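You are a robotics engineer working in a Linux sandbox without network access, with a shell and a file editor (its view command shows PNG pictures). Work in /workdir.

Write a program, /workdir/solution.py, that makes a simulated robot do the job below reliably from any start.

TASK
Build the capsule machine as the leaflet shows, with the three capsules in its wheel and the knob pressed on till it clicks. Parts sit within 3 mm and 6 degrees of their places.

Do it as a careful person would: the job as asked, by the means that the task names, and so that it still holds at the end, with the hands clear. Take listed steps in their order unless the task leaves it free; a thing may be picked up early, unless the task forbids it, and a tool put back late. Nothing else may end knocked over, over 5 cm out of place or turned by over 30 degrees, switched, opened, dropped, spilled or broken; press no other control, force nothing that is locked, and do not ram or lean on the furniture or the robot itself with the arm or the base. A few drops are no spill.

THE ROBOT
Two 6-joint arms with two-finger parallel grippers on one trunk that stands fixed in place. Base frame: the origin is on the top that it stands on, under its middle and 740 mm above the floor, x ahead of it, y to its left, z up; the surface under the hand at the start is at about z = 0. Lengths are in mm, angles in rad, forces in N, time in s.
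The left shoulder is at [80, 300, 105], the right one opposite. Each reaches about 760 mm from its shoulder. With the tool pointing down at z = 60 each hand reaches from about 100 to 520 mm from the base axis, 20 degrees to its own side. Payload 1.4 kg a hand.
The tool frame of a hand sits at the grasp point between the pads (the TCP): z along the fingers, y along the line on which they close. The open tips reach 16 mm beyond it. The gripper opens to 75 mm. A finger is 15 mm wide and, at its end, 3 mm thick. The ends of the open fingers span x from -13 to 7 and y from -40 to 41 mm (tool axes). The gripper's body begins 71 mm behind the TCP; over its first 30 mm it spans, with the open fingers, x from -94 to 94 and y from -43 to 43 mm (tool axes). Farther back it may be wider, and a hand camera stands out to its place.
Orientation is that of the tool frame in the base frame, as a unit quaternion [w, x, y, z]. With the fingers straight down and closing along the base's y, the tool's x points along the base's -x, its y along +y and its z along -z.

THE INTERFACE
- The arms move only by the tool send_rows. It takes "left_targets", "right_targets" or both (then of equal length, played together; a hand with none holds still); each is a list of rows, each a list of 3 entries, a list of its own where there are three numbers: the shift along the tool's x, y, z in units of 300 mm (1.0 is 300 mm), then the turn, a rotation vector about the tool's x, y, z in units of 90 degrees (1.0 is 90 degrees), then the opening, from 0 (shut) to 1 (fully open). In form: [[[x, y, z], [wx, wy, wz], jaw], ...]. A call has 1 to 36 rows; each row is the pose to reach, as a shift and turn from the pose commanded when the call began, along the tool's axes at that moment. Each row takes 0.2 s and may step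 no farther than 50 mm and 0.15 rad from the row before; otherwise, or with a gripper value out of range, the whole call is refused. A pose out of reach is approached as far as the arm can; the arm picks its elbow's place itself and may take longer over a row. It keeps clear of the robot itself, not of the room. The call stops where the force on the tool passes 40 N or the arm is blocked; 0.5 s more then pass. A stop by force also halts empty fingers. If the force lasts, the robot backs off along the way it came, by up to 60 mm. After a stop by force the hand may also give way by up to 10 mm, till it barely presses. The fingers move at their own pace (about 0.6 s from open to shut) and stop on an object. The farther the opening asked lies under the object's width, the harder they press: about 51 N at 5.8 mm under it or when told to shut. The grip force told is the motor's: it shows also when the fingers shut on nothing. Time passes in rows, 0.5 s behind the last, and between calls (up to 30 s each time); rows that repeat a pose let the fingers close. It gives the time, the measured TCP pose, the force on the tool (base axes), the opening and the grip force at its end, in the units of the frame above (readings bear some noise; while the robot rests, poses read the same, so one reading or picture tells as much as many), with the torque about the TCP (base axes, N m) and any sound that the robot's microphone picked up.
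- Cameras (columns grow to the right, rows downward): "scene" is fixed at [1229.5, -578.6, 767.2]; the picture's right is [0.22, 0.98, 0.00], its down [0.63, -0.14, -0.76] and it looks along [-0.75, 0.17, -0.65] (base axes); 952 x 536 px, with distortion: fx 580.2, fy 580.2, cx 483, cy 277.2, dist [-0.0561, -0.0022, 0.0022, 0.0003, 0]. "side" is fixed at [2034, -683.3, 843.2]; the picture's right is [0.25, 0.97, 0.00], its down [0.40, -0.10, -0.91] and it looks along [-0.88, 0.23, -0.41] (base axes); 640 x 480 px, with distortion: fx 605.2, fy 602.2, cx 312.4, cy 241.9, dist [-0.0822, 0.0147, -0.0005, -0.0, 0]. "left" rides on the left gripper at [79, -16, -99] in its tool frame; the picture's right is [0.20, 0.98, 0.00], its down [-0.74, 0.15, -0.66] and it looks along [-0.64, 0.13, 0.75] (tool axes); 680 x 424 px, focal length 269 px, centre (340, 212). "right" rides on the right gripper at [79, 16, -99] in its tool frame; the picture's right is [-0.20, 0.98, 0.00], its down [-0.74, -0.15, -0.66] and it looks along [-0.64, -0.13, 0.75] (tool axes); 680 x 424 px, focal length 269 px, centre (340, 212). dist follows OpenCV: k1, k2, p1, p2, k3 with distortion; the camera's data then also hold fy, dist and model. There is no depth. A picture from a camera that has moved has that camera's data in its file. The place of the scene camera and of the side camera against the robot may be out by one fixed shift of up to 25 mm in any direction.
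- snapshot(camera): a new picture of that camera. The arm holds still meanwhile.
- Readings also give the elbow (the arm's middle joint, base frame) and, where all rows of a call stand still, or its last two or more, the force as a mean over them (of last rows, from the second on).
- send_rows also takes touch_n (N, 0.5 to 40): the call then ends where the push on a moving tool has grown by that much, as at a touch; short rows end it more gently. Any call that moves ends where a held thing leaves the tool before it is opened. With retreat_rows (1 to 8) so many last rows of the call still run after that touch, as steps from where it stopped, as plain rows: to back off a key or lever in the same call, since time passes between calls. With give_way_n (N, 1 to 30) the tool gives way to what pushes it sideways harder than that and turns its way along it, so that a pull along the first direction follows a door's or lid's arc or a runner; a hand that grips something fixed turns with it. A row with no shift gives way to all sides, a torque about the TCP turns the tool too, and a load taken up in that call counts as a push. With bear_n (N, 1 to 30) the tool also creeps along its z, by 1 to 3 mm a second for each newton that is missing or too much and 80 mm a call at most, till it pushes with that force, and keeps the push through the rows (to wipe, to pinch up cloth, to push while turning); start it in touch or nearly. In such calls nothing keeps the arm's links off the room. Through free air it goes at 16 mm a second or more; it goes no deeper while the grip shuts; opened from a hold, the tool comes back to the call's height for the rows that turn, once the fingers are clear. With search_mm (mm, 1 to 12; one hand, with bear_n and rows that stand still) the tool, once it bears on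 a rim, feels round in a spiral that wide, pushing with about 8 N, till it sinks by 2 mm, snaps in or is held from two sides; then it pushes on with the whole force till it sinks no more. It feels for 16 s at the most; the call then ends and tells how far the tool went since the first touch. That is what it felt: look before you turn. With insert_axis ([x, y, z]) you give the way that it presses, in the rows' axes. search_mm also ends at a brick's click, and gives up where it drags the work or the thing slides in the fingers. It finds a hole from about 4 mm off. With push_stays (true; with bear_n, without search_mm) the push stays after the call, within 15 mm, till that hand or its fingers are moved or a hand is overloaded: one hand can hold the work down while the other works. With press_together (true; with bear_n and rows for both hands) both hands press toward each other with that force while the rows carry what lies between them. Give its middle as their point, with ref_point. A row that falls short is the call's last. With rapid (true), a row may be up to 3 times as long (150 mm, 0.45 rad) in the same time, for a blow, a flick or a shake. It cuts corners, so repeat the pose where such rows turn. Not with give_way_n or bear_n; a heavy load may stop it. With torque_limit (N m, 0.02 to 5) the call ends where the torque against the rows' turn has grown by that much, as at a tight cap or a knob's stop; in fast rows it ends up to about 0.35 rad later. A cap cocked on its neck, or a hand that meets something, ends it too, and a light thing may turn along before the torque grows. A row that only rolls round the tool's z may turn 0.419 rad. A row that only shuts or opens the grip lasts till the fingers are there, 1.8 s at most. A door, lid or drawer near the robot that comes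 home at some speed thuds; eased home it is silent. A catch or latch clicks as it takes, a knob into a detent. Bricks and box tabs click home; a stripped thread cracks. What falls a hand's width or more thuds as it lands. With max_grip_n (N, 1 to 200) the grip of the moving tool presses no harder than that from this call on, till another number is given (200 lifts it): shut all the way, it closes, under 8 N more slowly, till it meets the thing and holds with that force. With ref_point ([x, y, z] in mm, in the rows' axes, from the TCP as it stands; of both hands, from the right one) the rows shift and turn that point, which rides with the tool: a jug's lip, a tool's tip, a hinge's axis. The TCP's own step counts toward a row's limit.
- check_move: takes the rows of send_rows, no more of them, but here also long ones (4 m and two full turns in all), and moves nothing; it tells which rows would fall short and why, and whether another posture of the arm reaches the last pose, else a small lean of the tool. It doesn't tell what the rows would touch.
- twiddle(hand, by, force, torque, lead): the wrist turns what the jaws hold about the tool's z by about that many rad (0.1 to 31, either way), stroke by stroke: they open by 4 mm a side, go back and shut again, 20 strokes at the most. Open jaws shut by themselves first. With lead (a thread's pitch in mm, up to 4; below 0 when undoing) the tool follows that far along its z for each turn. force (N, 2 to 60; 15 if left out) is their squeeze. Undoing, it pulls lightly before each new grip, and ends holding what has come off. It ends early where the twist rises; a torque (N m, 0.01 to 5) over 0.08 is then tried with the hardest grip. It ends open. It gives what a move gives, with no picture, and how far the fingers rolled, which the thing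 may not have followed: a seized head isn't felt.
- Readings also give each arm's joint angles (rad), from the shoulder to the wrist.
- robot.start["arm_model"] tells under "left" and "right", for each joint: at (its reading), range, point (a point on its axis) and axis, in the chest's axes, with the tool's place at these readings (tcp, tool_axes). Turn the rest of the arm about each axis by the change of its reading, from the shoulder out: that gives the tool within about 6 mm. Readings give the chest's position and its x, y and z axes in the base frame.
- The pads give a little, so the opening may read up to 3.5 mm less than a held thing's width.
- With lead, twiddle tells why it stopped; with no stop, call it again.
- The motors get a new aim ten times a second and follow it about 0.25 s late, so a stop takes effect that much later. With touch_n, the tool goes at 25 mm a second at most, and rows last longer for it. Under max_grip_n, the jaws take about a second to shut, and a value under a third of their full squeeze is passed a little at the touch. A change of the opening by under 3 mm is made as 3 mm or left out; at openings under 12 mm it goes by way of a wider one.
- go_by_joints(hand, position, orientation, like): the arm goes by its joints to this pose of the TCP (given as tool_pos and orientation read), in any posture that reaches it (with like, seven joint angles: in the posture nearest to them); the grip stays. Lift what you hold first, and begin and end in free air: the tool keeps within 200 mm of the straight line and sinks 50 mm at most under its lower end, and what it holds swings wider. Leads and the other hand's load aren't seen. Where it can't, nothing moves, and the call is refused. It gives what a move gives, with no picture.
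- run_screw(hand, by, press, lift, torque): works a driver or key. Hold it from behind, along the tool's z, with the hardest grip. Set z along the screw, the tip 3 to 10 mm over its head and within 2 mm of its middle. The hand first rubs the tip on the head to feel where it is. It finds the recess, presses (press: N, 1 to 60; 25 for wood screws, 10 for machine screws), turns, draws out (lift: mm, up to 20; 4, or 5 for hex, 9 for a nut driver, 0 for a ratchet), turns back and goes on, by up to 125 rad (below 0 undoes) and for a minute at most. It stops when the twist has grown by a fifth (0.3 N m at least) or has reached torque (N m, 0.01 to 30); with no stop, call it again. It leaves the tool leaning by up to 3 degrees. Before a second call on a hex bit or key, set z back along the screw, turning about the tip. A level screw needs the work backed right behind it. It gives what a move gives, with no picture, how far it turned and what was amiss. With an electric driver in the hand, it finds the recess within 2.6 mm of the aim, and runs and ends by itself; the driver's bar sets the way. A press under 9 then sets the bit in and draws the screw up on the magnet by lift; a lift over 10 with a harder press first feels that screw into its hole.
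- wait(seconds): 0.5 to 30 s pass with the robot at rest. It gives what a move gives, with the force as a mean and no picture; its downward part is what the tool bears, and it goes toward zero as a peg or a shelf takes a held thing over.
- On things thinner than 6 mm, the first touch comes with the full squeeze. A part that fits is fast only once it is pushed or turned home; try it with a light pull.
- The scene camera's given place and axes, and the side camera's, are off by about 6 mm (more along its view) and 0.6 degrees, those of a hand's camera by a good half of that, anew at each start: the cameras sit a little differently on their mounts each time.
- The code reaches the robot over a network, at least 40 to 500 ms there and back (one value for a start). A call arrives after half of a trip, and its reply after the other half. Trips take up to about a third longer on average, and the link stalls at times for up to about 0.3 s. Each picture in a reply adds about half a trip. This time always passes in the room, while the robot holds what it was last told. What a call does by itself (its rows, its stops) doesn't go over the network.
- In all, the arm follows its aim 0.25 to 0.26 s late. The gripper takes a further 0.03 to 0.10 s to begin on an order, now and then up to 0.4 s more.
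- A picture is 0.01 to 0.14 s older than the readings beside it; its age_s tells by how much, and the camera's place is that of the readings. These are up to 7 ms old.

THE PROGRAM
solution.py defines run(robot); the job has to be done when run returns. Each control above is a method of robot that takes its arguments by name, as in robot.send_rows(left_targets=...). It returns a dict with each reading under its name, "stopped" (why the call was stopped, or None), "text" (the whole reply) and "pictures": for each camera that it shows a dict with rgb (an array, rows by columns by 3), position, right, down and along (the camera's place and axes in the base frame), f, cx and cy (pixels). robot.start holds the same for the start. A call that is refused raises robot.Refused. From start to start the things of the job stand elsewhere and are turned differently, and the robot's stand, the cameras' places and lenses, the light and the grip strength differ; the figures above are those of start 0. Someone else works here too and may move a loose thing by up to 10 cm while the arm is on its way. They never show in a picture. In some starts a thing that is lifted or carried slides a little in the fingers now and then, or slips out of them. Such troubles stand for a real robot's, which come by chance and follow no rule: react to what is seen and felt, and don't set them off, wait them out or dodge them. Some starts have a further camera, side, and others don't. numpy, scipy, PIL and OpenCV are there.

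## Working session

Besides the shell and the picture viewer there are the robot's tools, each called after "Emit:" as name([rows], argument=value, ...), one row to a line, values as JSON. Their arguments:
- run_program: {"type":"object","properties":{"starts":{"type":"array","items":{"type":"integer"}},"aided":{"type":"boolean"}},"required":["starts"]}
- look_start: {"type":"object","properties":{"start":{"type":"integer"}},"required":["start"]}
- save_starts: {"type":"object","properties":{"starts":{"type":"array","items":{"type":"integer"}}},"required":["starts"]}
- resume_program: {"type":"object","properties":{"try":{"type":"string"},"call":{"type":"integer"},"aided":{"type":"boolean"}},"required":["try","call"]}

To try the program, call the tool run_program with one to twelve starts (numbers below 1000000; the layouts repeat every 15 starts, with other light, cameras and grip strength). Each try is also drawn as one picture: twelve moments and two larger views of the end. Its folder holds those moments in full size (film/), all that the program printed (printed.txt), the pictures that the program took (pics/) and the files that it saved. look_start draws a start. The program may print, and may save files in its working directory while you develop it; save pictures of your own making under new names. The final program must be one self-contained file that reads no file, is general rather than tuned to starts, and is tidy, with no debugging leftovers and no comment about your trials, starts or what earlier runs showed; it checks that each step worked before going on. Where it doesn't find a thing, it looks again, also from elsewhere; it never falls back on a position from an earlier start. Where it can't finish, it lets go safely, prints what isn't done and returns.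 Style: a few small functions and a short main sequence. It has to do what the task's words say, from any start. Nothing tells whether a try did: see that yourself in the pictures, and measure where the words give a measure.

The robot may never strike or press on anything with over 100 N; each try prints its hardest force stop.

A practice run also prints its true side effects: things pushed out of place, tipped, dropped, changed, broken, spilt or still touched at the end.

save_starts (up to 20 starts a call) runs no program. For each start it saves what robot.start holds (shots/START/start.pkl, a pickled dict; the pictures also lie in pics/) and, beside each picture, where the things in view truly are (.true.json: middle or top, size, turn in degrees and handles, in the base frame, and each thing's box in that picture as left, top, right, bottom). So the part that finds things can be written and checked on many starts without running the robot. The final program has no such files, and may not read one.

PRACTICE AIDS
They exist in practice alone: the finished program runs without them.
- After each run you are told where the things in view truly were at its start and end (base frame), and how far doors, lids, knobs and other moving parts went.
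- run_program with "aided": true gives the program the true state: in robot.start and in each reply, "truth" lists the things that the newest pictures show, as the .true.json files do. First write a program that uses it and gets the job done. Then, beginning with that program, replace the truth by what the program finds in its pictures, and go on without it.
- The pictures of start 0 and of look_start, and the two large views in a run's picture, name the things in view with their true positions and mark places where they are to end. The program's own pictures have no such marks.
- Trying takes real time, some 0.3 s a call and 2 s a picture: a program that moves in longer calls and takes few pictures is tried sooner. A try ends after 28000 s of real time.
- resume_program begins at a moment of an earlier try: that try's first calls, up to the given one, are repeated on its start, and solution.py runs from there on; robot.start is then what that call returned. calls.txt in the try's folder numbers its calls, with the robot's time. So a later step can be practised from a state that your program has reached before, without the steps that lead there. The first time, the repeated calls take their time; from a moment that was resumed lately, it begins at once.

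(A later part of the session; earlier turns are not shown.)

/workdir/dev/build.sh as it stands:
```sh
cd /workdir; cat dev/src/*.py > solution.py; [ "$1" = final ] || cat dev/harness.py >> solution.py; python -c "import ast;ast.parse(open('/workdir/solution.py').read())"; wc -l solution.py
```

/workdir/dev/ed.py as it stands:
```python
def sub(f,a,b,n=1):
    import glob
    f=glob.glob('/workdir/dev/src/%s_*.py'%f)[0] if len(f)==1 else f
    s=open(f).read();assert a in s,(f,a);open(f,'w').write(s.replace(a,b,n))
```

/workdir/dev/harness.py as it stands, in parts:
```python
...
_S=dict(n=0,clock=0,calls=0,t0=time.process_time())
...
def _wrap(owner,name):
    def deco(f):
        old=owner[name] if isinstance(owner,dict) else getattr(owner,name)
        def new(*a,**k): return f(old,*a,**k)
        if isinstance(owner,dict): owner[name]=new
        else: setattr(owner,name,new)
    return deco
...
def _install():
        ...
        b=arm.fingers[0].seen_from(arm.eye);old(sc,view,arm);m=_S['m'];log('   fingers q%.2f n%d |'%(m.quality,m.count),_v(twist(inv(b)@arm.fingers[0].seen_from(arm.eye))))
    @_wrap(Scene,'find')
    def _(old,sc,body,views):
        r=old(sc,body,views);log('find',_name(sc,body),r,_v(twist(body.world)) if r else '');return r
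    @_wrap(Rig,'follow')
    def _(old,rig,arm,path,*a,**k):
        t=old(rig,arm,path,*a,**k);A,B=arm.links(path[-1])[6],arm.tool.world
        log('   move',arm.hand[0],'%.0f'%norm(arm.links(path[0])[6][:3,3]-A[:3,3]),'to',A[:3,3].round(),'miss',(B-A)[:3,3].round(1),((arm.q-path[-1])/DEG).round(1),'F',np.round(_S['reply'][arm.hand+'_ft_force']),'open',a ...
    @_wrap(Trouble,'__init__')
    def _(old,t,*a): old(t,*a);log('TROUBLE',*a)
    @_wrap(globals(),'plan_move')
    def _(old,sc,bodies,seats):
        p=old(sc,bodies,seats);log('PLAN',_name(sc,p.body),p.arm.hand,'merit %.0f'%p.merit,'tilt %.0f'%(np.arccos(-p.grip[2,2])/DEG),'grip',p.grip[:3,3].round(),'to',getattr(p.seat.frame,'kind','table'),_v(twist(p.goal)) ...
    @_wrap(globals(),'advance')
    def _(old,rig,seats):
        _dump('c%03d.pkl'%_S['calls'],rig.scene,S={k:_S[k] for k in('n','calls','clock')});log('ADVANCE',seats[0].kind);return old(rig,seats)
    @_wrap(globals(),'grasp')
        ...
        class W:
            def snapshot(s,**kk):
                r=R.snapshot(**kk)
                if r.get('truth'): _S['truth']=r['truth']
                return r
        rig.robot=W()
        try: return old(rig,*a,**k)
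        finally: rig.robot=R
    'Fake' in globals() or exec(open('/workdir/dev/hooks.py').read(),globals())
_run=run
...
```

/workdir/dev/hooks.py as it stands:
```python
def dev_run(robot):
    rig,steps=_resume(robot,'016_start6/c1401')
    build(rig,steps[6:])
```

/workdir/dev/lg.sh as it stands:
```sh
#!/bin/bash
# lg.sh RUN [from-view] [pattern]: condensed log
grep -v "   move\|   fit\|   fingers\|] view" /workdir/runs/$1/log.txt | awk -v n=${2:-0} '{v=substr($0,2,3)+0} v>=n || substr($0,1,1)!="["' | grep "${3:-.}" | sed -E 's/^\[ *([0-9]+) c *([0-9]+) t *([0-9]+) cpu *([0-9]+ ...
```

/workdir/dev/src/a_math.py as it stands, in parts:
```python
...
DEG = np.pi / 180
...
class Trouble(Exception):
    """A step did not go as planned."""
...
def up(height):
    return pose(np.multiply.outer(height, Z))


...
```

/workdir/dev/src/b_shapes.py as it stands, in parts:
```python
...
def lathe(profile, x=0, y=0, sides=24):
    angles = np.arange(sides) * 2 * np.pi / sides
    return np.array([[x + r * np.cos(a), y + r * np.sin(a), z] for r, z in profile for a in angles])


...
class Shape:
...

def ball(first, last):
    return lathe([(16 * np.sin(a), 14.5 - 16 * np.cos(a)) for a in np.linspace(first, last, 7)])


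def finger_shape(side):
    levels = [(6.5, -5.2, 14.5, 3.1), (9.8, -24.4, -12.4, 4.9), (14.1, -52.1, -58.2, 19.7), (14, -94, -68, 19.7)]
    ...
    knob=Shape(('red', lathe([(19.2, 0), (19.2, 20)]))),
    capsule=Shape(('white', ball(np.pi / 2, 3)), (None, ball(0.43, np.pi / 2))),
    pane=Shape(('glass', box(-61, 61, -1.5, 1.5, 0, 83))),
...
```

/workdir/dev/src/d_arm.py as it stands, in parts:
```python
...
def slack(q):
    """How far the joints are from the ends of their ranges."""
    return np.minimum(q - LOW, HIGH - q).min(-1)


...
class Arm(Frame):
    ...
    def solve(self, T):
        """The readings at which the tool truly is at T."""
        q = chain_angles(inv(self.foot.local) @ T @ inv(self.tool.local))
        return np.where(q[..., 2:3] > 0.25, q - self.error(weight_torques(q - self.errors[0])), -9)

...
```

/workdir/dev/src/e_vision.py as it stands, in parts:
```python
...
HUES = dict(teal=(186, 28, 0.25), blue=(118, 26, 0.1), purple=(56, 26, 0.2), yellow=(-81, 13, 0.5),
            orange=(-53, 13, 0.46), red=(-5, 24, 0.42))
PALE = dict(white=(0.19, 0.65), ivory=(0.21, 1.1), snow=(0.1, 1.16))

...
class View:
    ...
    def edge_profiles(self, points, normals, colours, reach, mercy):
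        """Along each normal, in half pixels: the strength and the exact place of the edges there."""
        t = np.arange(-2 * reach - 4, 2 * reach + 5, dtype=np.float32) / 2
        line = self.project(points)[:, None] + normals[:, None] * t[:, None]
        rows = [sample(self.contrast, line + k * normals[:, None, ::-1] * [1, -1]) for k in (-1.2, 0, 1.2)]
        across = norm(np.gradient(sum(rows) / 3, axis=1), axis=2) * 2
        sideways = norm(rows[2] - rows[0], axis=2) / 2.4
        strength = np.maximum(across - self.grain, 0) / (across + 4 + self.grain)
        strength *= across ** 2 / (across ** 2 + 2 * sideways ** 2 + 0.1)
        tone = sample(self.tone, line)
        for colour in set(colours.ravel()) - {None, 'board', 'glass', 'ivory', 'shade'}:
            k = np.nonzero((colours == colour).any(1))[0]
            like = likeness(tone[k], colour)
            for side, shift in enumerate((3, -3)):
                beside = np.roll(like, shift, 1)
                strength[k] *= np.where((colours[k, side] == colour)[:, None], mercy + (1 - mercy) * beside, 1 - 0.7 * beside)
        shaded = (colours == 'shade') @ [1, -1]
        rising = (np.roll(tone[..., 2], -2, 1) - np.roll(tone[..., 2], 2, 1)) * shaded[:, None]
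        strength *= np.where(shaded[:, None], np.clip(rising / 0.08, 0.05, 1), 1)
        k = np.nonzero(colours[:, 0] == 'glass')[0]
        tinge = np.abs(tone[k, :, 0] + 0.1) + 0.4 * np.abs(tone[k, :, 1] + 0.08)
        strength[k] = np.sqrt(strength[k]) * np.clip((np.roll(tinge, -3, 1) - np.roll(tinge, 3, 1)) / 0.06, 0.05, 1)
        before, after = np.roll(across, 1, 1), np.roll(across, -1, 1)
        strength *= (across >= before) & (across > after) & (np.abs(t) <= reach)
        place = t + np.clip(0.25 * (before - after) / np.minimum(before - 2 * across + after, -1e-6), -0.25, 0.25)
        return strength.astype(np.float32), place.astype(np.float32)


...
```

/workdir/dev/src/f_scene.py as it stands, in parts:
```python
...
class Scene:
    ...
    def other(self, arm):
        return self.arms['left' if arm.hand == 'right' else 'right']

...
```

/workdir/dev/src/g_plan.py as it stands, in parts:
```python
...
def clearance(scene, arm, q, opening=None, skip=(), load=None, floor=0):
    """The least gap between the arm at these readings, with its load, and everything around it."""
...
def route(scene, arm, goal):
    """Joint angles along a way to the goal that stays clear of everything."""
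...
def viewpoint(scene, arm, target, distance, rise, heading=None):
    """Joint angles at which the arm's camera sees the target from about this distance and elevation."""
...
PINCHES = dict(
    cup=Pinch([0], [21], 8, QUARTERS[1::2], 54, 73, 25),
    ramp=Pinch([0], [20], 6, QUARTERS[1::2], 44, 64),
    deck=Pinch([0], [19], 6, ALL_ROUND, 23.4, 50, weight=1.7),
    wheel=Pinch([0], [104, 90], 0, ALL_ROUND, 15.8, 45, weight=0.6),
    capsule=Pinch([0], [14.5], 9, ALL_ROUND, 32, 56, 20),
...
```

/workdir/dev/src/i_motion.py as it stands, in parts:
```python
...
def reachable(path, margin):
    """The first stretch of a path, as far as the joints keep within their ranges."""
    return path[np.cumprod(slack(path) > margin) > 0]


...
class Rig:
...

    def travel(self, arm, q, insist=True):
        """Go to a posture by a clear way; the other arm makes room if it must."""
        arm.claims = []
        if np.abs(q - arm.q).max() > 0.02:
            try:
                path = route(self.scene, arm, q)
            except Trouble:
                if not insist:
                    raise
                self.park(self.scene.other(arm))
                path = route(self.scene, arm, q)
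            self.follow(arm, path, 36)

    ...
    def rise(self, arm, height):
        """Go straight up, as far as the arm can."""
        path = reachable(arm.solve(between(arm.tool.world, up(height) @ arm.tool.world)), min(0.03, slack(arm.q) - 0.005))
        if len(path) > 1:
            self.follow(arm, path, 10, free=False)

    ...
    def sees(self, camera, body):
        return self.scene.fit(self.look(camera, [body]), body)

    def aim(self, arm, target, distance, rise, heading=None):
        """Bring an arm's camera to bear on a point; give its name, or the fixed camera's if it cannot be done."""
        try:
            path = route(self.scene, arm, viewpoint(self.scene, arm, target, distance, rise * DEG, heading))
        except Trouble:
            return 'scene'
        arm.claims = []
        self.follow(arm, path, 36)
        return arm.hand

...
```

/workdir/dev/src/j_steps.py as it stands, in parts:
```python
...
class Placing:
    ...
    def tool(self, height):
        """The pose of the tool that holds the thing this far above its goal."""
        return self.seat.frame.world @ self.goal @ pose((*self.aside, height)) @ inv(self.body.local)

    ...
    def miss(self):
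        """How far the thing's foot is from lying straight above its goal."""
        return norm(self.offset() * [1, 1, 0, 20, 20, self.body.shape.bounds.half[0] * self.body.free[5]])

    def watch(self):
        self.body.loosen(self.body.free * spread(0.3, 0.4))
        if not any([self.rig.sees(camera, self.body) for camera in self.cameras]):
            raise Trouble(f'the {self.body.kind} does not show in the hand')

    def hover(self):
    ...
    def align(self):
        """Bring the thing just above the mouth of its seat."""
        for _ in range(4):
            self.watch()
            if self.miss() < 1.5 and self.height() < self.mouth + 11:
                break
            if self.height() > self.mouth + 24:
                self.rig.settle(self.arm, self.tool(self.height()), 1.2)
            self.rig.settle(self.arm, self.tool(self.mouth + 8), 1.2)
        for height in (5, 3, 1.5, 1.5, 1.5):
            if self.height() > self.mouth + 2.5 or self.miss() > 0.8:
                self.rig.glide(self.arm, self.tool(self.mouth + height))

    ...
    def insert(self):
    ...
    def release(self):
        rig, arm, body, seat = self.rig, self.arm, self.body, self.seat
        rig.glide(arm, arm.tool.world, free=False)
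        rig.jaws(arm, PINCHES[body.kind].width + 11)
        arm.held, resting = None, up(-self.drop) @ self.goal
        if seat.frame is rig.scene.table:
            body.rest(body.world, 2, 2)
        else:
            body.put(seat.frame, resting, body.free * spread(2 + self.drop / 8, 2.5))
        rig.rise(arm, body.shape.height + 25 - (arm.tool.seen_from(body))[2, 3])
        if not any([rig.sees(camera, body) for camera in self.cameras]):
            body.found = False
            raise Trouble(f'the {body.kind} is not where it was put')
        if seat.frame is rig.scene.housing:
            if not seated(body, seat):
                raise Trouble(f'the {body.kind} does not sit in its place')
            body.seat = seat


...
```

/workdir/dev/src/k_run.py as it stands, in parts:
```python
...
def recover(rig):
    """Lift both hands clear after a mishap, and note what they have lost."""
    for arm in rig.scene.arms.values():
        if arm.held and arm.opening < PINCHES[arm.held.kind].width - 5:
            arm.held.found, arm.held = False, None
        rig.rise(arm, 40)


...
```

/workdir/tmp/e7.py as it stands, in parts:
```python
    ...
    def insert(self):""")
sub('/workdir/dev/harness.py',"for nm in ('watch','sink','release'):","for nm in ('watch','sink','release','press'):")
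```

View /workdir/tmp/a.png

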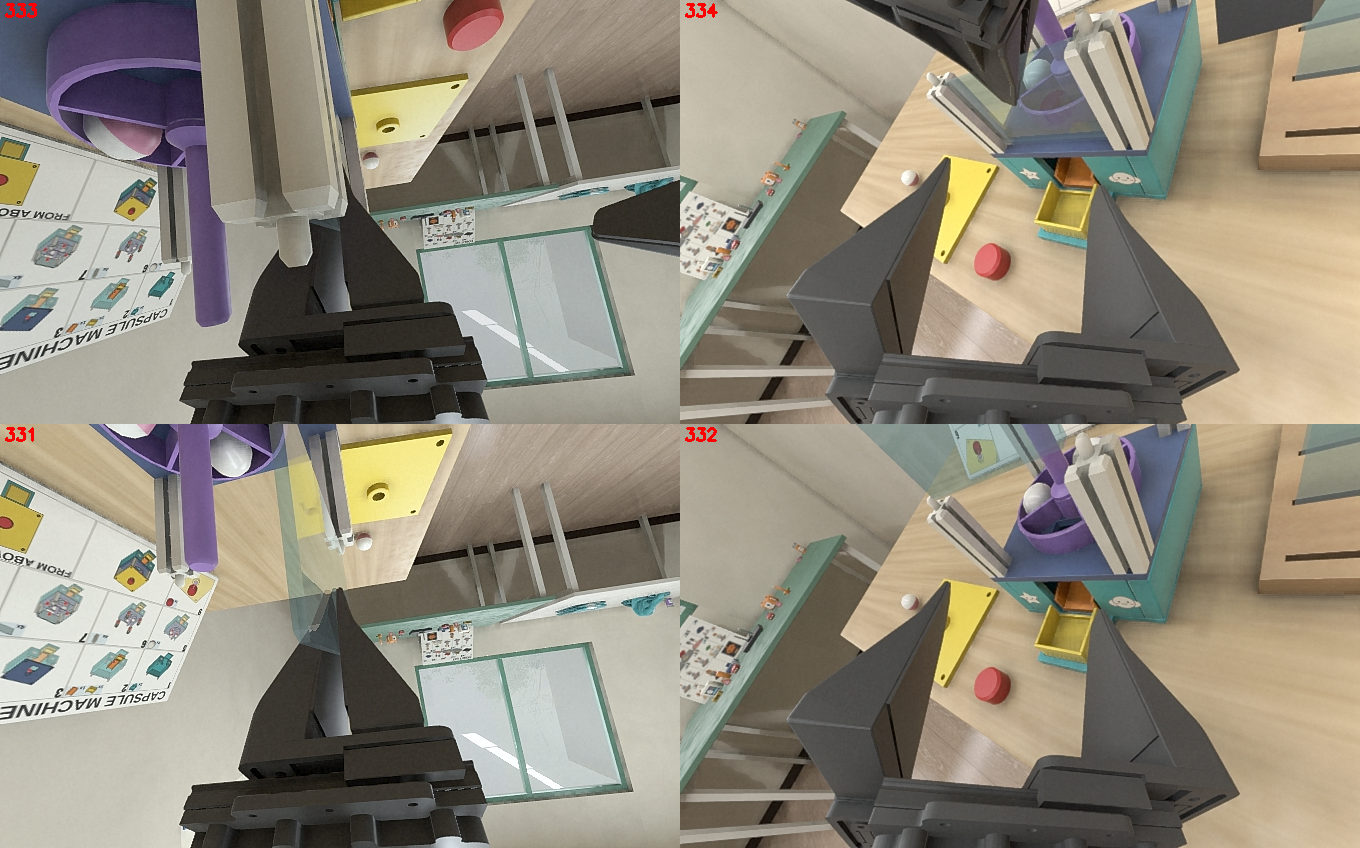

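```bash
cd /workdir && cat > tmp/e9.py <<'EOF'
import sys;sys.path.insert(0,'/workdir/dev')
from ed import sub
sub('b','''def ball(first, last):
    return lathe([(16 * np.sin(a), 14.5 - 16 * np.cos(a)) for a in np.linspace(first, last, 7)])


''','')
sub('b',"Shape(('white', ball(np.pi / 2, 3)), (None, ball(0.43, np.pi / 2)))","Shape(('white', lathe([(16 * np.sin(a), 15 - 16 * np.cos(a)) for a in np.linspace(0.35, 3, 12)])))")
sub('e',"{None, 'board', 'glass', 'ivory', 'shade'}","set(HUES) | {'dark', 'snow'}".join(['','']))
sub('e',"set(colours.ravel()) - set(HUES) | {'dark', 'snow'}","set(colours.ravel()) & {*HUES, 'dark', 'snow'}")
sub('e',"PALE = dict(white=(0.19, 0.65), ivory","PALE = dict(ivory")
sub('i','''    def travel(self, arm, q, insist=True):
        """Go to a posture by a clear way; the other arm makes room if it must."""
        arm.claims = []
        if np.abs(q - arm.q).max() > 0.02:
''','''    def lift_clear(self, arm):
        """Go straight up till the hand and its load are out from between other things."""
        heights = np.arange(0, 140, 5)
        column = reachable(arm.solve(up(heights) @ arm.tool.world), min(0.03, slack(arm.q) - 0.005))
        if len(column):
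            gap = clearance(self.scene, arm, column, skip=[self.scene.other(arm)], load=arm.held)
            if gap[0] < 4 and gap.max() > gap[0] + 2:
                self.rise(arm, heights[(gap > min(12, gap.max() - 1)).argmax()] + 5)

    def travel(self, arm, q, insist=True):
        """Go to a posture by a clear way; the other arm makes room if it must."""
        arm.claims = []
        if np.abs(q - arm.q).max() > 0.02:
            self.lift_clear(arm)
''')
sub('i','''        try:
            path = route(self.scene, arm, viewpoint(''','''        self.lift_clear(arm)
        try:
            path = route(self.scene, arm, viewpoint(''')
sub('j','''        if not any([self.rig.sees(camera, self.body) for camera in self.cameras]):
            raise Trouble(f'the {self.body.kind} does not show in the hand')
''','''        return any([self.rig.sees(camera, self.body) for camera in self.cameras])
''')
sub('j','''            self.watch()
            if self.miss() < 1.5''','''            if not self.watch():
                raise Trouble(f'the {self.body.kind} does not show in the hand')
            if self.miss() < 1.5''')
sub('j',"        if not any([rig.sees(camera, body) for camera in self.cameras]):\n","        if not any([rig.sees(camera, body) for camera in self.cameras]) and body.kind != 'pane':\n")
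sub('k',"""        if arm.held and arm.opening < PINCHES[arm.held.kind].width - 5:
            arm.held.found, arm.held = False, None
        rig.rise(arm, 40)
""","""        if arm.held and arm.opening < 0.6 * PINCHES[arm.held.kind].width:
            arm.held.found, arm.held = False, None
        rig.rise(arm, 30)
        rig.lift_clear(arm)
""")
sub('/workdir/dev/harness.py',"    @_wrap(Trouble,'__init__')","""    @_wrap(Rig,'play')
    def _(old,rig,arm,commands,*a,**k):
        q0,c0=arm.q,arm.command
        try: return old(rig,arm,commands,*a,**k)
        finally: open('plays.txt','a').write(' '.join('%.3f'%x for x in np.r_[_S['calls'],arm.side,bool(arm.held),np.r_[q0,c0,arm.q,arm.command]/DEG])+'\\n')
    @_wrap(Trouble,'__init__')""")
EOF
python tmp/e9.py; grep -n "colours.ravel" dev/src/e_vision.py; bash dev/build.sh
```

```text
145:        for colour in set(colours.ravel()) & {*HUES, 'dark', 'snow'}:
1796 solution.py
```

Emit:
resume_program(try="016_start6", call=1401, aided=true)

```text
start 6: the program ran to its end; ended at 2643 s after 355 calls; force stops 0; side effects: none; picture: runs/018_start6/film.png
truly, at the start (base frame, mm): machine housing middle [408.0, -230.0, 54.0], turned 140.0 degrees; capsule ramp middle [340.0, -41.0, 20.0], turned 151.0 degrees; catch cup middle [207.0, 82.0, 14.0], turned -138.0 degrees; deck plate middle [502.0, -441.0, 14.0], turned 133.0 degrees; dosing wheel middle [648.0, -659.0, 59.0], turned -91.0 degrees; prize capsule middle [729.0, -432.0, 15.0], turned 101.0 degrees; prize capsule middle [463.0, -568.0, 15.0], turned -141.0 degrees; prize capsule middle [549.0, -587.0, 15.0], turned -113.0 degrees; grooved post middle [261.0, -22.0, 47.0], turned 143.0 degrees; window pane middle [253.0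, -92.0, 52.0], turned 140.0 degrees; grooved post middle [90.0, 13.0, 47.0], turned 133.0 degrees; window pane middle [221.0, -130.0, 52.0], turned 140.0 degrees; grooved post middle [35.0, -149.0, 47.0], turned 141.0 degrees; window pane middle [188.0, -169.0, 52.0], turned 140.0 degrees; grooved post middle [135.0, 46.0, 47.0], turned 120.0 degrees; window pane middle [156.0, -207.0, 52.0], turned 140.0 degrees
truly, at the end (base frame, mm): machine housing middle [412.0, -229.0, 54.0], turned 139.0 degrees; capsule ramp middle [422.0, -219.0, 30.0], turned 139.0 degrees; catch cup middle [463.0, -171.0, 20.0], turned 139.0 degrees; deck plate middle [394.0, -252.0, 86.0], turned 139.0 degrees; dosing wheel middle [393.0, -251.0, 139.0], turned -51.0 degrees; prize capsule middle [729.0, -432.0, 15.0], turned 101.0 degrees; prize capsule middle [421.0, -274.0, 95.0], turned 38.0 degrees; prize capsule middle [362.0, -272.0, 95.0], turned -37.0 degrees; grooved post middle [489.0, -245.0, 127.0], turned 51.0 degrees; window pane middle [438.0, -200.0, 122.0], turned 138.0 degrees; grooved post middle [399.0, -348.0, 127.0], turned -41.0 degrees; window pane middle [444.0, -296.0, 122.0], turned -131.0 degrees; grooved post middle [297.0, -258.0, 127.0], turned 138.0 degrees; window pane middle [348.0, -304.0, 122.0], turned 139.0 degrees; grooved post middle [386.0, -155.0, 127.0], turned 49.0 degrees; window pane middle [342.0, -206.0, 122.0], turned -131.0 degrees
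```

```bash
cd /workdir; dev/lg.sh 018_start6 0 "TROUBLE\|PLAN\|RELEASE\|said\|SINK\|PRESS\|Error" | head -44
```

```text
321,1402 PLAN pane0 right merit 35 tilt 40 grip [ 0. 0. 66.] to housing 0 -68.0 80.0 0 0 0
330,1440 SINK pane -0.3 -0.4 -0.4 -0.4 0.2 -0.1 | m84 
334,1448 RELEASE pane 0.9 -0.1 -0.7 0.3 -0.4 -0.9 | m84 TRUE -0.6 -0.9 0 yaw -1.0
335,1449 PLAN pane1 right merit 34 tilt 40 grip [-20. 0. 66.] to housing -68.0 0 94.0 0 0 90.0
344,1491 SINK pane 0.3 -1.0 0.6 -0.1 -0.1 0 | m70 
348,1499 RELEASE pane 1.3 -0.5 -15.0 0.2 -0.5 -0.5 | m70 TRUE 0.3 0.8 -14.0 yaw 0
349,1500 PLAN pane2 right merit 40 tilt 32 grip [-20. 0. 66.] to housing 0 68.0 80.0 0 0 0
358,1543 SINK pane 1.6 0.5 0.6 -0.3 -0.1 0.1 | m84 
362,1551 RELEASE pane -0.5 -0.3 0.4 0 0.3 0.1 | m84 TRUE -0.9 0.6 0 yaw 0
363,1552 PLAN pane3 left merit 35 tilt 32 grip [ 0. 0. 66.] to rack 0 -75.0 10.0 0 0 0
368,1582 TROUBLE no place to look from for the right arm
376,1611 SINK pane 3.7 -0.6 -1.1 -0.2 -0.6 -0.3 | m9 
380,1619 RELEASE pane 1.2 -0.5 -0.4 0.1 1.4 -0.3 | m9 
381,1620 PLAN pane3 right merit 43 tilt 32 grip [ 0. 0. 54.] to housing 68.0 0 80.0 0 0 90.0
390,1668 SINK pane 0.2 -1.0 0.2 -0.2 0 -0.1 | m84 
394,1676 TROUBLE the pane does not sit in its place
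394,1676 RELEASE pane 2.6 -0.1 -0.3 0.2 0.4 -0.1 | m84 TRUE -1.4 0.1 0 yaw 0
395,1679 PLAN pane3 right merit 50 tilt 40 grip [ 0. 0. 66.] to housing 68.0 0 80.0 0 0 90.0
398,1689 TROUBLE the pane is not where it was
417,1756 TROUBLE no grip brings the pane to its place
 p=old(sc,bodies,seats);log('PLAN',_name(sc,p.body),p.arm.hand,'merit %.0f'%p.merit,'tilt %.0f'%(np.arccos(-p.grip[2,2])/DEG),'grip',p.grip[:3,3].roun
```

```bash
cd /workdir && wc -l dev/src/* && cat dev/hooks.py && cat dev/harness.py && cat dev/build.sh
```

```text
   95 dev/src/a_math.py
  167 dev/src/b_shapes.py
  101 dev/src/c_belief.py
  176 dev/src/d_arm.py
  240 dev/src/e_vision.py
  237 dev/src/f_scene.py
  227 dev/src/g_plan.py
   19 dev/src/h_design.py
  170 dev/src/i_motion.py
  195 dev/src/j_steps.py
   51 dev/src/k_run.py
 1678 total
def dev_run(robot):
    rig,steps=_resume(robot,'016_start6/c1401')
    build(rig,steps[6:])


# ======== dev harness
import pickle,time,os,sys,io,traceback,resource
np.set_printoptions(precision=2,suppress=True,linewidth=200)
_IDS={id(s):k for k,s in list(SHAPES.items())+list(enumerate(FINGERS))}
class _P(pickle.Pickler):
    def persistent_id(self,o):
        if isinstance(o,Shape): return ('shape',_IDS[id(o)])
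        if isinstance(o,View): return ('view',0)
        if isinstance(o,type) and o.__name__ in ('Scene','Belief','Frame','Body','Arm','Seat','Plan','Pinch'): return ('cls',o.__name__)
class _U(pickle.Unpickler):
    def persistent_load(self,p):
        return (SHAPES[p[1]] if isinstance(p[1],str) else FINGERS[p[1]]) if p[0]=='shape' else globals()[p[1]] if p[0]=='cls' else None
def _dump(name,sc,**k):
    with open(name,'wb') as f: _P(f).dump(dict(scene=sc,frames=[v.frame for v in sc.views],rng=RANDOM.bit_generator.state,**k))
def _load(name):
    d=_U(open(name,'rb')).load();sc=d['scene'];sc.spare+=d['frames'];sc.views=[];[b.__dict__.setdefault('free',np.array([1]*3+[b.kind!='capsule']*2+[b.kind not in('capsule','knob')])) for b in sc.bodies];sc.__dict__.setdefault('levels',{c:[] for c in sc.cameras});RANDOM.bit_generator.state=d['rng'];return d
_S=dict(n=0,clock=0,calls=0,t0=time.process_time())
def log(*a): print('[%3d c%3d t%4.0f cpu%3.0f]'%(_S['n'],_S['calls'],_S['clock'],time.process_time()-_S['t0']),*a,file=open('log.txt','a'))
def _name(sc,b): return b.kind+(str(sc.all(b.kind).index(b)) if COUNTS.get(b.kind,1)>1 else '')
def _v(t): return ' '.join('%.1f'%x for x in np.r_[t[:3],t[3:]/DEG])
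def _wrap(owner,name):
    def deco(f):
        old=owner[name] if isinstance(owner,dict) else getattr(owner,name)
        def new(*a,**k): return f(old,*a,**k)
        if isinstance(owner,dict): owner[name]=new
        else: setattr(owner,name,new)
    return deco
_NAME={'machine housing':'housing','capsule ramp':'ramp','catch cup':'cup','deck plate':'deck','dosing wheel':'wheel','prize capsule':'capsule','grooved post':'post','window pane':'pane'}
def _true(p):
    tr=_S.pop('truth',None)
    if not tr or p.seat.frame is not p.rig.scene.housing: return ''
    P=[(_NAME.get(t['name'],t['name']),about(Z,t.get('yaw',0)*DEG,[*t['centre'][:2],t['foot_top_z'][0]])) for t in (tr['things'] if isinstance(tr,dict) else tr) if 'centre' in t]
    for n,T in P:
        if n=='housing': _S['H']=T@pose((0,30,0))
    c=[twist(inv(p.goal)@inv(_S['H'])@T) for n,T in P if n==p.body.kind and 'H' in _S]
    if not c: return ''
    e=min(c,key=lambda e:norm(e[:3]));per=PERIOD.get(p.body.kind,360) or 360
    return 'TRUE %.1f %.1f %.1f yaw %.1f'%(*e[:3],(e[5]/DEG+per/2)%per-per/2)
def _install():
    @_wrap(Rig,'call')
    def _(old,rig,tool,**k):
        r=old(rig,tool,**k);_S['clock']=r['clock'];_S['calls']+=1;_S['reply']=r
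        extra=[l for l in r['text'].split('\n') if not l.startswith(('left_','right_','chest ','clock','right joints allow','left joints allow','stops so far'))]
        if extra: log('   said',extra)
        if r.get('truth'): _S['truth']=r['truth']
        return r
    @_wrap(Scene,'new_view')
    def _(old,sc,cam,pic):
        _S['n']+=1;_S['calls']+=_S['n']>1
        ok,png=cv2.imencode('.png',pic['rgb'])
        _dump('v%03d.pkl'%_S['n'],sc,camera=cam,picture={**pic,'rgb':png})
        log('view',cam);v=old(sc,cam,pic);v.n=_S['n'];return v
    @_wrap(Scene,'fit')
    def _(old,sc,view,body,*a,**k):
        before=body.seen_from(view.frame);r=old(sc,view,body,*a,**k);m=_S['m']
        log('   fit v%d'%view.n,_name(sc,body),r,'q%.2f n%d s%.1f |'%(m.quality,m.count,getattr(m,'surprise',0)),_v(twist(inv(before)@body.seen_from(view.frame))));return r
    @_wrap(Match,'__init__')
    def _(old,m,*a,**k): old(m,*a,**k);_S['m']=m
    @_wrap(Scene,'fit_fingers')
    def _(old,sc,view,arm):
        b=arm.fingers[0].seen_from(arm.eye);old(sc,view,arm);m=_S['m'];log('   fingers q%.2f n%d |'%(m.quality,m.count),_v(twist(inv(b)@arm.fingers[0].seen_from(arm.eye))))
    @_wrap(Scene,'find')
    def _(old,sc,body,views):
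        r=old(sc,body,views);log('find',_name(sc,body),r,_v(twist(body.world)) if r else '');return r
    @_wrap(Rig,'follow')
    def _(old,rig,arm,path,*a,**k):
        t=old(rig,arm,path,*a,**k);A,B=arm.links(path[-1])[6],arm.tool.world
        log('   move',arm.hand[0],'%.0f'%norm(arm.links(path[0])[6][:3,3]-A[:3,3]),'to',A[:3,3].round(),'miss',(B-A)[:3,3].round(1),((arm.q-path[-1])/DEG).round(1),'F',np.round(_S['reply'][arm.hand+'_ft_force']),'open',arm.opening);return t
    @_wrap(Rig,'play')
    def _(old,rig,arm,commands,*a,**k):
        q0,c0=arm.q,arm.command
        try: return old(rig,arm,commands,*a,**k)
        finally: open('plays.txt','a').write(' '.join('%.3f'%x for x in np.r_[_S['calls'],arm.side,bool(arm.held),np.r_[q0,c0,arm.q,arm.command]/DEG])+'\n')
    @_wrap(Trouble,'__init__')
    def _(old,t,*a): old(t,*a);log('TROUBLE',*a)
    @_wrap(globals(),'plan_move')
    def _(old,sc,bodies,seats):
        p=old(sc,bodies,seats);log('PLAN',_name(sc,p.body),p.arm.hand,'merit %.0f'%p.merit,'tilt %.0f'%(np.arccos(-p.grip[2,2])/DEG),'grip',p.grip[:3,3].round(),'to',getattr(p.seat.frame,'kind','table'),_v(twist(p.goal)));return p
    @_wrap(globals(),'advance')
    def _(old,rig,seats):
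        _dump('c%03d.pkl'%_S['calls'],rig.scene,S={k:_S[k] for k in('n','calls','clock')});log('ADVANCE',seats[0].kind);return old(rig,seats)
    @_wrap(globals(),'grasp')
    def _(old,rig,arm,body,grip):
        a=twist(inv(grip)@arm.tool.seen_from(body));old(rig,arm,body,grip);log('GRASP off',_v(a),'->',_v(twist(inv(grip)@inv(body.local))),'open',arm.opening,_S['reply'][arm.hand+'_finger_force'])
    for nm in ('watch','sink','release','press'):
        @_wrap(Placing,nm)
        def _(old,p,*a,nm=nm):
            try: return old(p,*a)
            finally: log(' '+nm.upper(),p.body.kind,_v(p.offset()),'| m%.0f'%p.mouth,_true(p) if nm!='sink' else '')
    @_wrap(Rig,'look')
    def _(old,rig,*a,**k):
        R=rig.robot
        class W:
            def snapshot(s,**kk):
                r=R.snapshot(**kk)
                if r.get('truth'): _S['truth']=r['truth']
                return r
        rig.robot=W()
        try: return old(rig,*a,**k)
        finally: rig.robot=R
    'Fake' in globals() or exec(open('/workdir/dev/hooks.py').read(),globals())
_run=run
def run(robot):
    _install()
    try: globals().get('dev_run',_run)(robot)
    except Exception: log(traceback.format_exc())
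    log('END rss',resource.getrusage(resource.RUSAGE_SELF).ru_maxrss//1024)
def _resume(robot,name):
    d=_load('/workdir/runs/%s.pkl'%name);_S.update(d.get('S',{}));rig=Rig.__new__(Rig);rig.robot,rig.scene=robot,d['scene'];_S['reply']=robot.start
    for b in rig.scene.bodies:
        if b.kind in SHAPES: b.shape=SHAPES[b.kind]
    for a in rig.scene.arms.values(): a.__dict__.setdefault('extra',np.zeros(6))
    steps=leaflet_steps(rig.scene.housing)
    for b in rig.scene.bodies:
        if b.seat: b.seat=min([s for st in steps for s in st if s.kind==b.kind],key=lambda s:norm(s.place[:2,3]-b.seat.place[:2,3]))
    return rig,steps
cd /workdir; cat dev/src/*.py > solution.py; [ "$1" = final ] || cat dev/harness.py >> solution.py; python -c "import ast;ast.parse(open('/workdir/solution.py').read())"; wc -l solution.py
```

```bash
cd /workdir && cat dev/src/h_design.py dev/src/j_steps.py dev/src/k_run.py
```

```text
# ---------------------------------------------------------------- the machine

def leaflet_steps(housing):
    """The seats of the parts, step by step."""
    def seat(kind, x, y, z, entry, yaw=0, drops=(0,)):
        return Seat(kind, housing, about(Z, yaw * DEG, (x, y, z)), entry, drops)

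    sides = [(0, -PEG, 0), (PEG, 0, 90), (0, PEG, 0), (-PEG, 0, 90)]
    return [[seat('cup', 0, -107, TRAY_TOP, 7)],
            [seat('ramp', 0, -45, FLOOR_TOP, 9)],
            [seat('deck', 0, 0, WALL_TOP, PEG_TOP - WALL_TOP)],
            [seat('wheel', 0, 0, DECK_TOP, 20)],
            [seat('capsule', x, y, DECK_TOP, 21, drops=(20, 30, 40)) for x, y in ((0, 34), (-34, 0), (34, 0))],
            [seat('post', a * PEG, b * PEG, DECK_TOP, PEG_TOP - DECK_TOP) for a, b in CORNERS],
            [seat('pane', x, y, DECK_TOP, 84, yaw, (0, 14, 28)) for x, y, yaw in sides],
            [seat('lid', 0, 0, POST_TOP, 34)],
            [seat('knob', 0, 0, POST_TOP + 18, 16)]]


# ---------------------------------------------------------------- finding

LOOKOUTS = [('right', 330, 130), ('right', 0, 150), ('right', -300, 30), ('left', -300, 200), ('left', -330, 40),
            ('left', -90, 220)]


def search(scene, views):
    """Look for everything that is missing; tell whether all is known."""
    for kind in COUNTS:
        for body in scene.all(kind):
            if not body.found and not scene.find(body, views):
                break
    return all(body.known for body in scene.bodies)


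def look_round(rig, at_least):
    """Look at the table from one place after another till every thing is found."""
    scene = rig.scene
    views = [rig.look('scene')]
    for k, (hand, x, y) in enumerate(LOOKOUTS * 3):
        if k >= at_least and search(scene, views[-7:]):
            return
        arm, again = scene.arms[hand], k >= len(LOOKOUTS)
        target = carry(TABLE, np.array([x, y, 30]) + again * RANDOM.uniform(-70, 70, 3) * [1, 1, 0])[0]
        rig.park(scene.other(arm))
        views.append(rig.look(rig.aim(arm, target, 260 + max(scene.unseen_height(), 120), 70, RANDOM.uniform(0, 7) if again else None)))
    if not search(scene, views[-7:]):
        raise Trouble('not found: ' + ', '.join(b.kind for b in scene.bodies if not b.found))


def survey(rig):
    scene = rig.scene
    view = scene.new_view('scene', rig.robot.start['pictures']['scene'])
    for body in 3 * [scene.all(kind)[0] for kind in ('housing', 'deck', 'wheel', 'lid', 'leaflet')]:
        if not body.found:
            scene.find(body, [view])
    look_round(rig, len(LOOKOUTS))


# ---------------------------------------------------------------- taking and placing

def grasp(rig, arm, body, grip):
    """Shut the fingers on a thing; the pads centre it and square it."""
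    pinch = PINCHES[body.kind]
    rig.jaws(arm, 0, max_grip_n=pinch.force)
    if not -5 < arm.opening - pinch.width < 2.5:
        reading = arm.opening
        rig.jaws(arm, pinch.opening)
        raise Trouble(f'no grip on the {body.kind}: the fingers read {reading:.0f} mm')
    body.attach(arm.tool)
    body.loosen(body.free * spread(1, 1.5))
    arm.held, body.seat = body, None
    across, pad = grip[:3, 1], carry(grip, pinch.pad * Z)[0]
    rows = np.array([np.r_[across, np.cross(pad, across)] / 0.5, np.r_[0, 0, 0, np.cross(Z, across)] / DEG,
                     np.r_[0, 0, 0, Z] / DEG * (len(pinch.yaws) <= 4)])
    rig.scene.belief.observe(arm.tool, body, inv(grip), rows.T @ rows, np.zeros(6))


def pick(rig, arm, body, grip):
    """Come down on a thing under the hand's own camera, take it and lift it."""
    planned, height = body.world, stand_off(body.shape, body.world, grip)
    rig.jaws(arm, PINCHES[body.kind].opening)
    rig.approach(arm, planned @ grip, height)
    for k, level in enumerate((height - 14, min(height / 3, 14), 0)):
        check = rig.scene.fit if k or body.parent else rig.scene.review
        if not check(rig.look(arm.hand, [body]), body):
            body.found = False
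            raise Trouble(f'the {body.kind} is not where it was')
        turns = symmetries(body.kind)
        body.turn(turns[norm(twist(inv(planned) @ body.world @ turns)[:, 3:], axis=1).argmin()])
        if norm(twist(inv(planned) @ body.world) * body.free / spread(14, 12)) > 1:
            raise Trouble(f'the {body.kind} has moved')
        rig.settle(arm, up(level) @ body.world @ grip, 2 if level else 1.2)
    rig.sees(arm.hand, body)
    rig.settle(arm, body.world @ grip, 1.5)
    grasp(rig, arm, body, grip)
    rig.rise(arm, 45)
    body.loosen(body.free * spread(0.7, 1))
    rig.sees(arm.hand, body)


class Placing:
    """A held thing on its way down to a seat, watched by two cameras."""

    def __init__(self, rig, arm, seat, goal):
        self.rig, self.arm, self.body, self.seat, self.goal = rig, arm, arm.held, seat, goal
        self.drop = goal[2, 3] - seat.place[2, 3]
        self.mouth, self.cameras, self.aside = max(seat.entry - self.drop, 0), [arm.hand], np.zeros(2)

    def tool(self, height):
        """The pose of the tool that holds the thing this far above its goal."""
        return self.seat.frame.world @ self.goal @ pose((*self.aside, height)) @ inv(self.body.local)

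    def offset(self):
        return twist(inv(self.goal @ pose((*self.aside, 0))) @ self.body.seen_from(self.seat.frame))

    def height(self):
        return self.offset()[2]

    def miss(self):
        """How far the thing's foot is from lying straight above its goal."""
        return norm(self.offset() * [1, 1, 0, 20, 20, self.body.shape.bounds.half[0] * self.body.free[5]])

    def watch(self):
        self.body.loosen(self.body.free * spread(0.3, 0.4))
        return any([self.rig.sees(camera, self.body) for camera in self.cameras])

    def hover(self):
        rig, scene = self.rig, self.rig.scene
        rig.approach(self.arm, self.tool(0), self.mouth + 16)
        if self.seat.frame is not scene.table:
            target = carry(self.seat.frame.world @ self.seat.place, 0.7 * self.seat.entry * Z)[0]
            steep = self.body.kind in ('ramp', 'capsule')
            self.cameras.append(rig.aim(scene.other(self.arm), target, 210, 50 if steep else 25))
        self.body.loosen(self.body.free * spread(1, 1.5))

    def align(self):
        """Bring the thing just above the mouth of its seat."""
        for _ in range(4):
            if not self.watch():
                raise Trouble(f'the {self.body.kind} does not show in the hand')
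            if self.miss() < 1.5 and self.height() < self.mouth + 11:
                break
            if self.height() > self.mouth + 24:
                self.rig.settle(self.arm, self.tool(self.height()), 1.2)
            self.rig.settle(self.arm, self.tool(self.mouth + 8), 1.2)
        for height in (5, 3, 1.5, 1.5, 1.5):
            if self.height() > self.mouth + 2.5 or self.miss() > 0.8:
                self.rig.glide(self.arm, self.tool(self.mouth + height))

    def lower(self, height, push=0):
        path = self.arm.solve(between(self.arm.tool.world, self.tool(height)))
        return self.rig.follow(self.arm, path, 5, False, push)

    def sink(self):
        """Go down in steps till the thing is home or bears on something."""
        height, push = self.height(), 0
        while height > (4 if self.drop else 0.3) and push < (3 if height < 2.5 else 9):
            self.lower(max(height - (5 if height > self.mouth - 5 else 12), -2), push)
            before, height = height, self.height()
            push += 2.5 * (before - height < 1.5)

    def press(self):
        """Push harder and harder; tell whether it clicked."""
        for push in range(8, 36, 3):
            if 'click' in self.lower(max(self.height() - 1, -2), push):
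                return True
        return False

    def insert(self):
        for self.aside in [(0, 0), (0, 0), (1.2, 0), (-1.2, 0), (0, 1.2), (0, -1.2)]:
            self.align()
            self.sink()
            self.watch()
            if self.body.kind == 'knob' and self.seat.entry > 10:
                if self.height() < self.mouth - 2 and self.press():
                    return
            elif self.height() < (7 if self.drop else 1.8):
                return
            self.rig.rise(self.arm, self.mouth + 9 - self.height())
        raise Trouble(f'the {self.body.kind} does not go in')

    def release(self):
        rig, arm, body, seat = self.rig, self.arm, self.body, self.seat
        rig.glide(arm, arm.tool.world, free=False)
        rig.jaws(arm, PINCHES[body.kind].width + 11)
        arm.held, resting = None, up(-self.drop) @ self.goal
        if seat.frame is rig.scene.table:
            body.rest(body.world, 2, 2)
        else:
            body.put(seat.frame, resting, body.free * spread(2 + self.drop / 8, 2.5))
        rig.rise(arm, body.shape.height + 25 - (arm.tool.seen_from(body))[2, 3])
        if not any([rig.sees(camera, body) for camera in self.cameras]) and body.kind != 'pane':
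            body.found = False
            raise Trouble(f'the {body.kind} is not where it was put')
        if seat.frame is rig.scene.housing:
            if not seated(body, seat):
                raise Trouble(f'the {body.kind} does not sit in its place')
            body.seat = seat


def seated(body, seat):
    off = twist(inv(seat.place @ symmetries(body.kind)) @ body.local)
    lateral = 12 if body.kind == 'capsule' else 2.6
    return ((norm(off[:, :2], axis=1) < lateral) & (np.abs(off[:, 2]) < 2.5)
            & (norm((off * body.free)[:, 3:], axis=1) < 5 * DEG)).any()


def place(rig, arm, seat, goal):
    placing = Placing(rig, arm, seat, goal)
    placing.hover()
    placing.insert()
    placing.release()


# ---------------------------------------------------------------- the job

def take_stock(rig):
    """Check in the fixed camera that the loose things are where they were; find what is missing."""
    scene = rig.scene
    view = rig.look('scene')
    for body in scene.known():
        if body.parent is None and body.kind in PINCHES and body.kind != 'post':
            scene.follow_up(view, body)
    if not all(body.known for body in scene.bodies):
        look_round(rig, 0)


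def recover(rig):
    """Lift both hands clear after a mishap, and note what they have lost."""
    for arm in rig.scene.arms.values():
        if arm.held and arm.opening < 0.6 * PINCHES[arm.held.kind].width:
            arm.held.found, arm.held = False, None
        rig.rise(arm, 30)
        rig.lift_clear(arm)


def advance(rig, seats):
    """One move toward filling the seats."""
    scene = rig.scene
    take_stock(rig)
    plan = plan_move(scene, [b for b in scene.all(seats[0].kind) if not b.seat], seats)
    if not plan.arm.held:
        pick(rig, plan.arm, plan.body, plan.grip)
    place(rig, plan.arm, plan.seat, plan.goal)


def build(rig, steps):
    mishaps = 0
    for seats in steps:
        while empty := [s for s in seats if not any(b.seat is s for b in rig.scene.bodies)]:
            try:
                advance(rig, empty)
            except Trouble:
                mishaps += 1
                if mishaps > 2:
                    raise
                recover(rig)


def run(robot):
    rig = Rig(robot)
    survey(rig)
    build(rig, leaflet_steps(rig.scene.housing))
```

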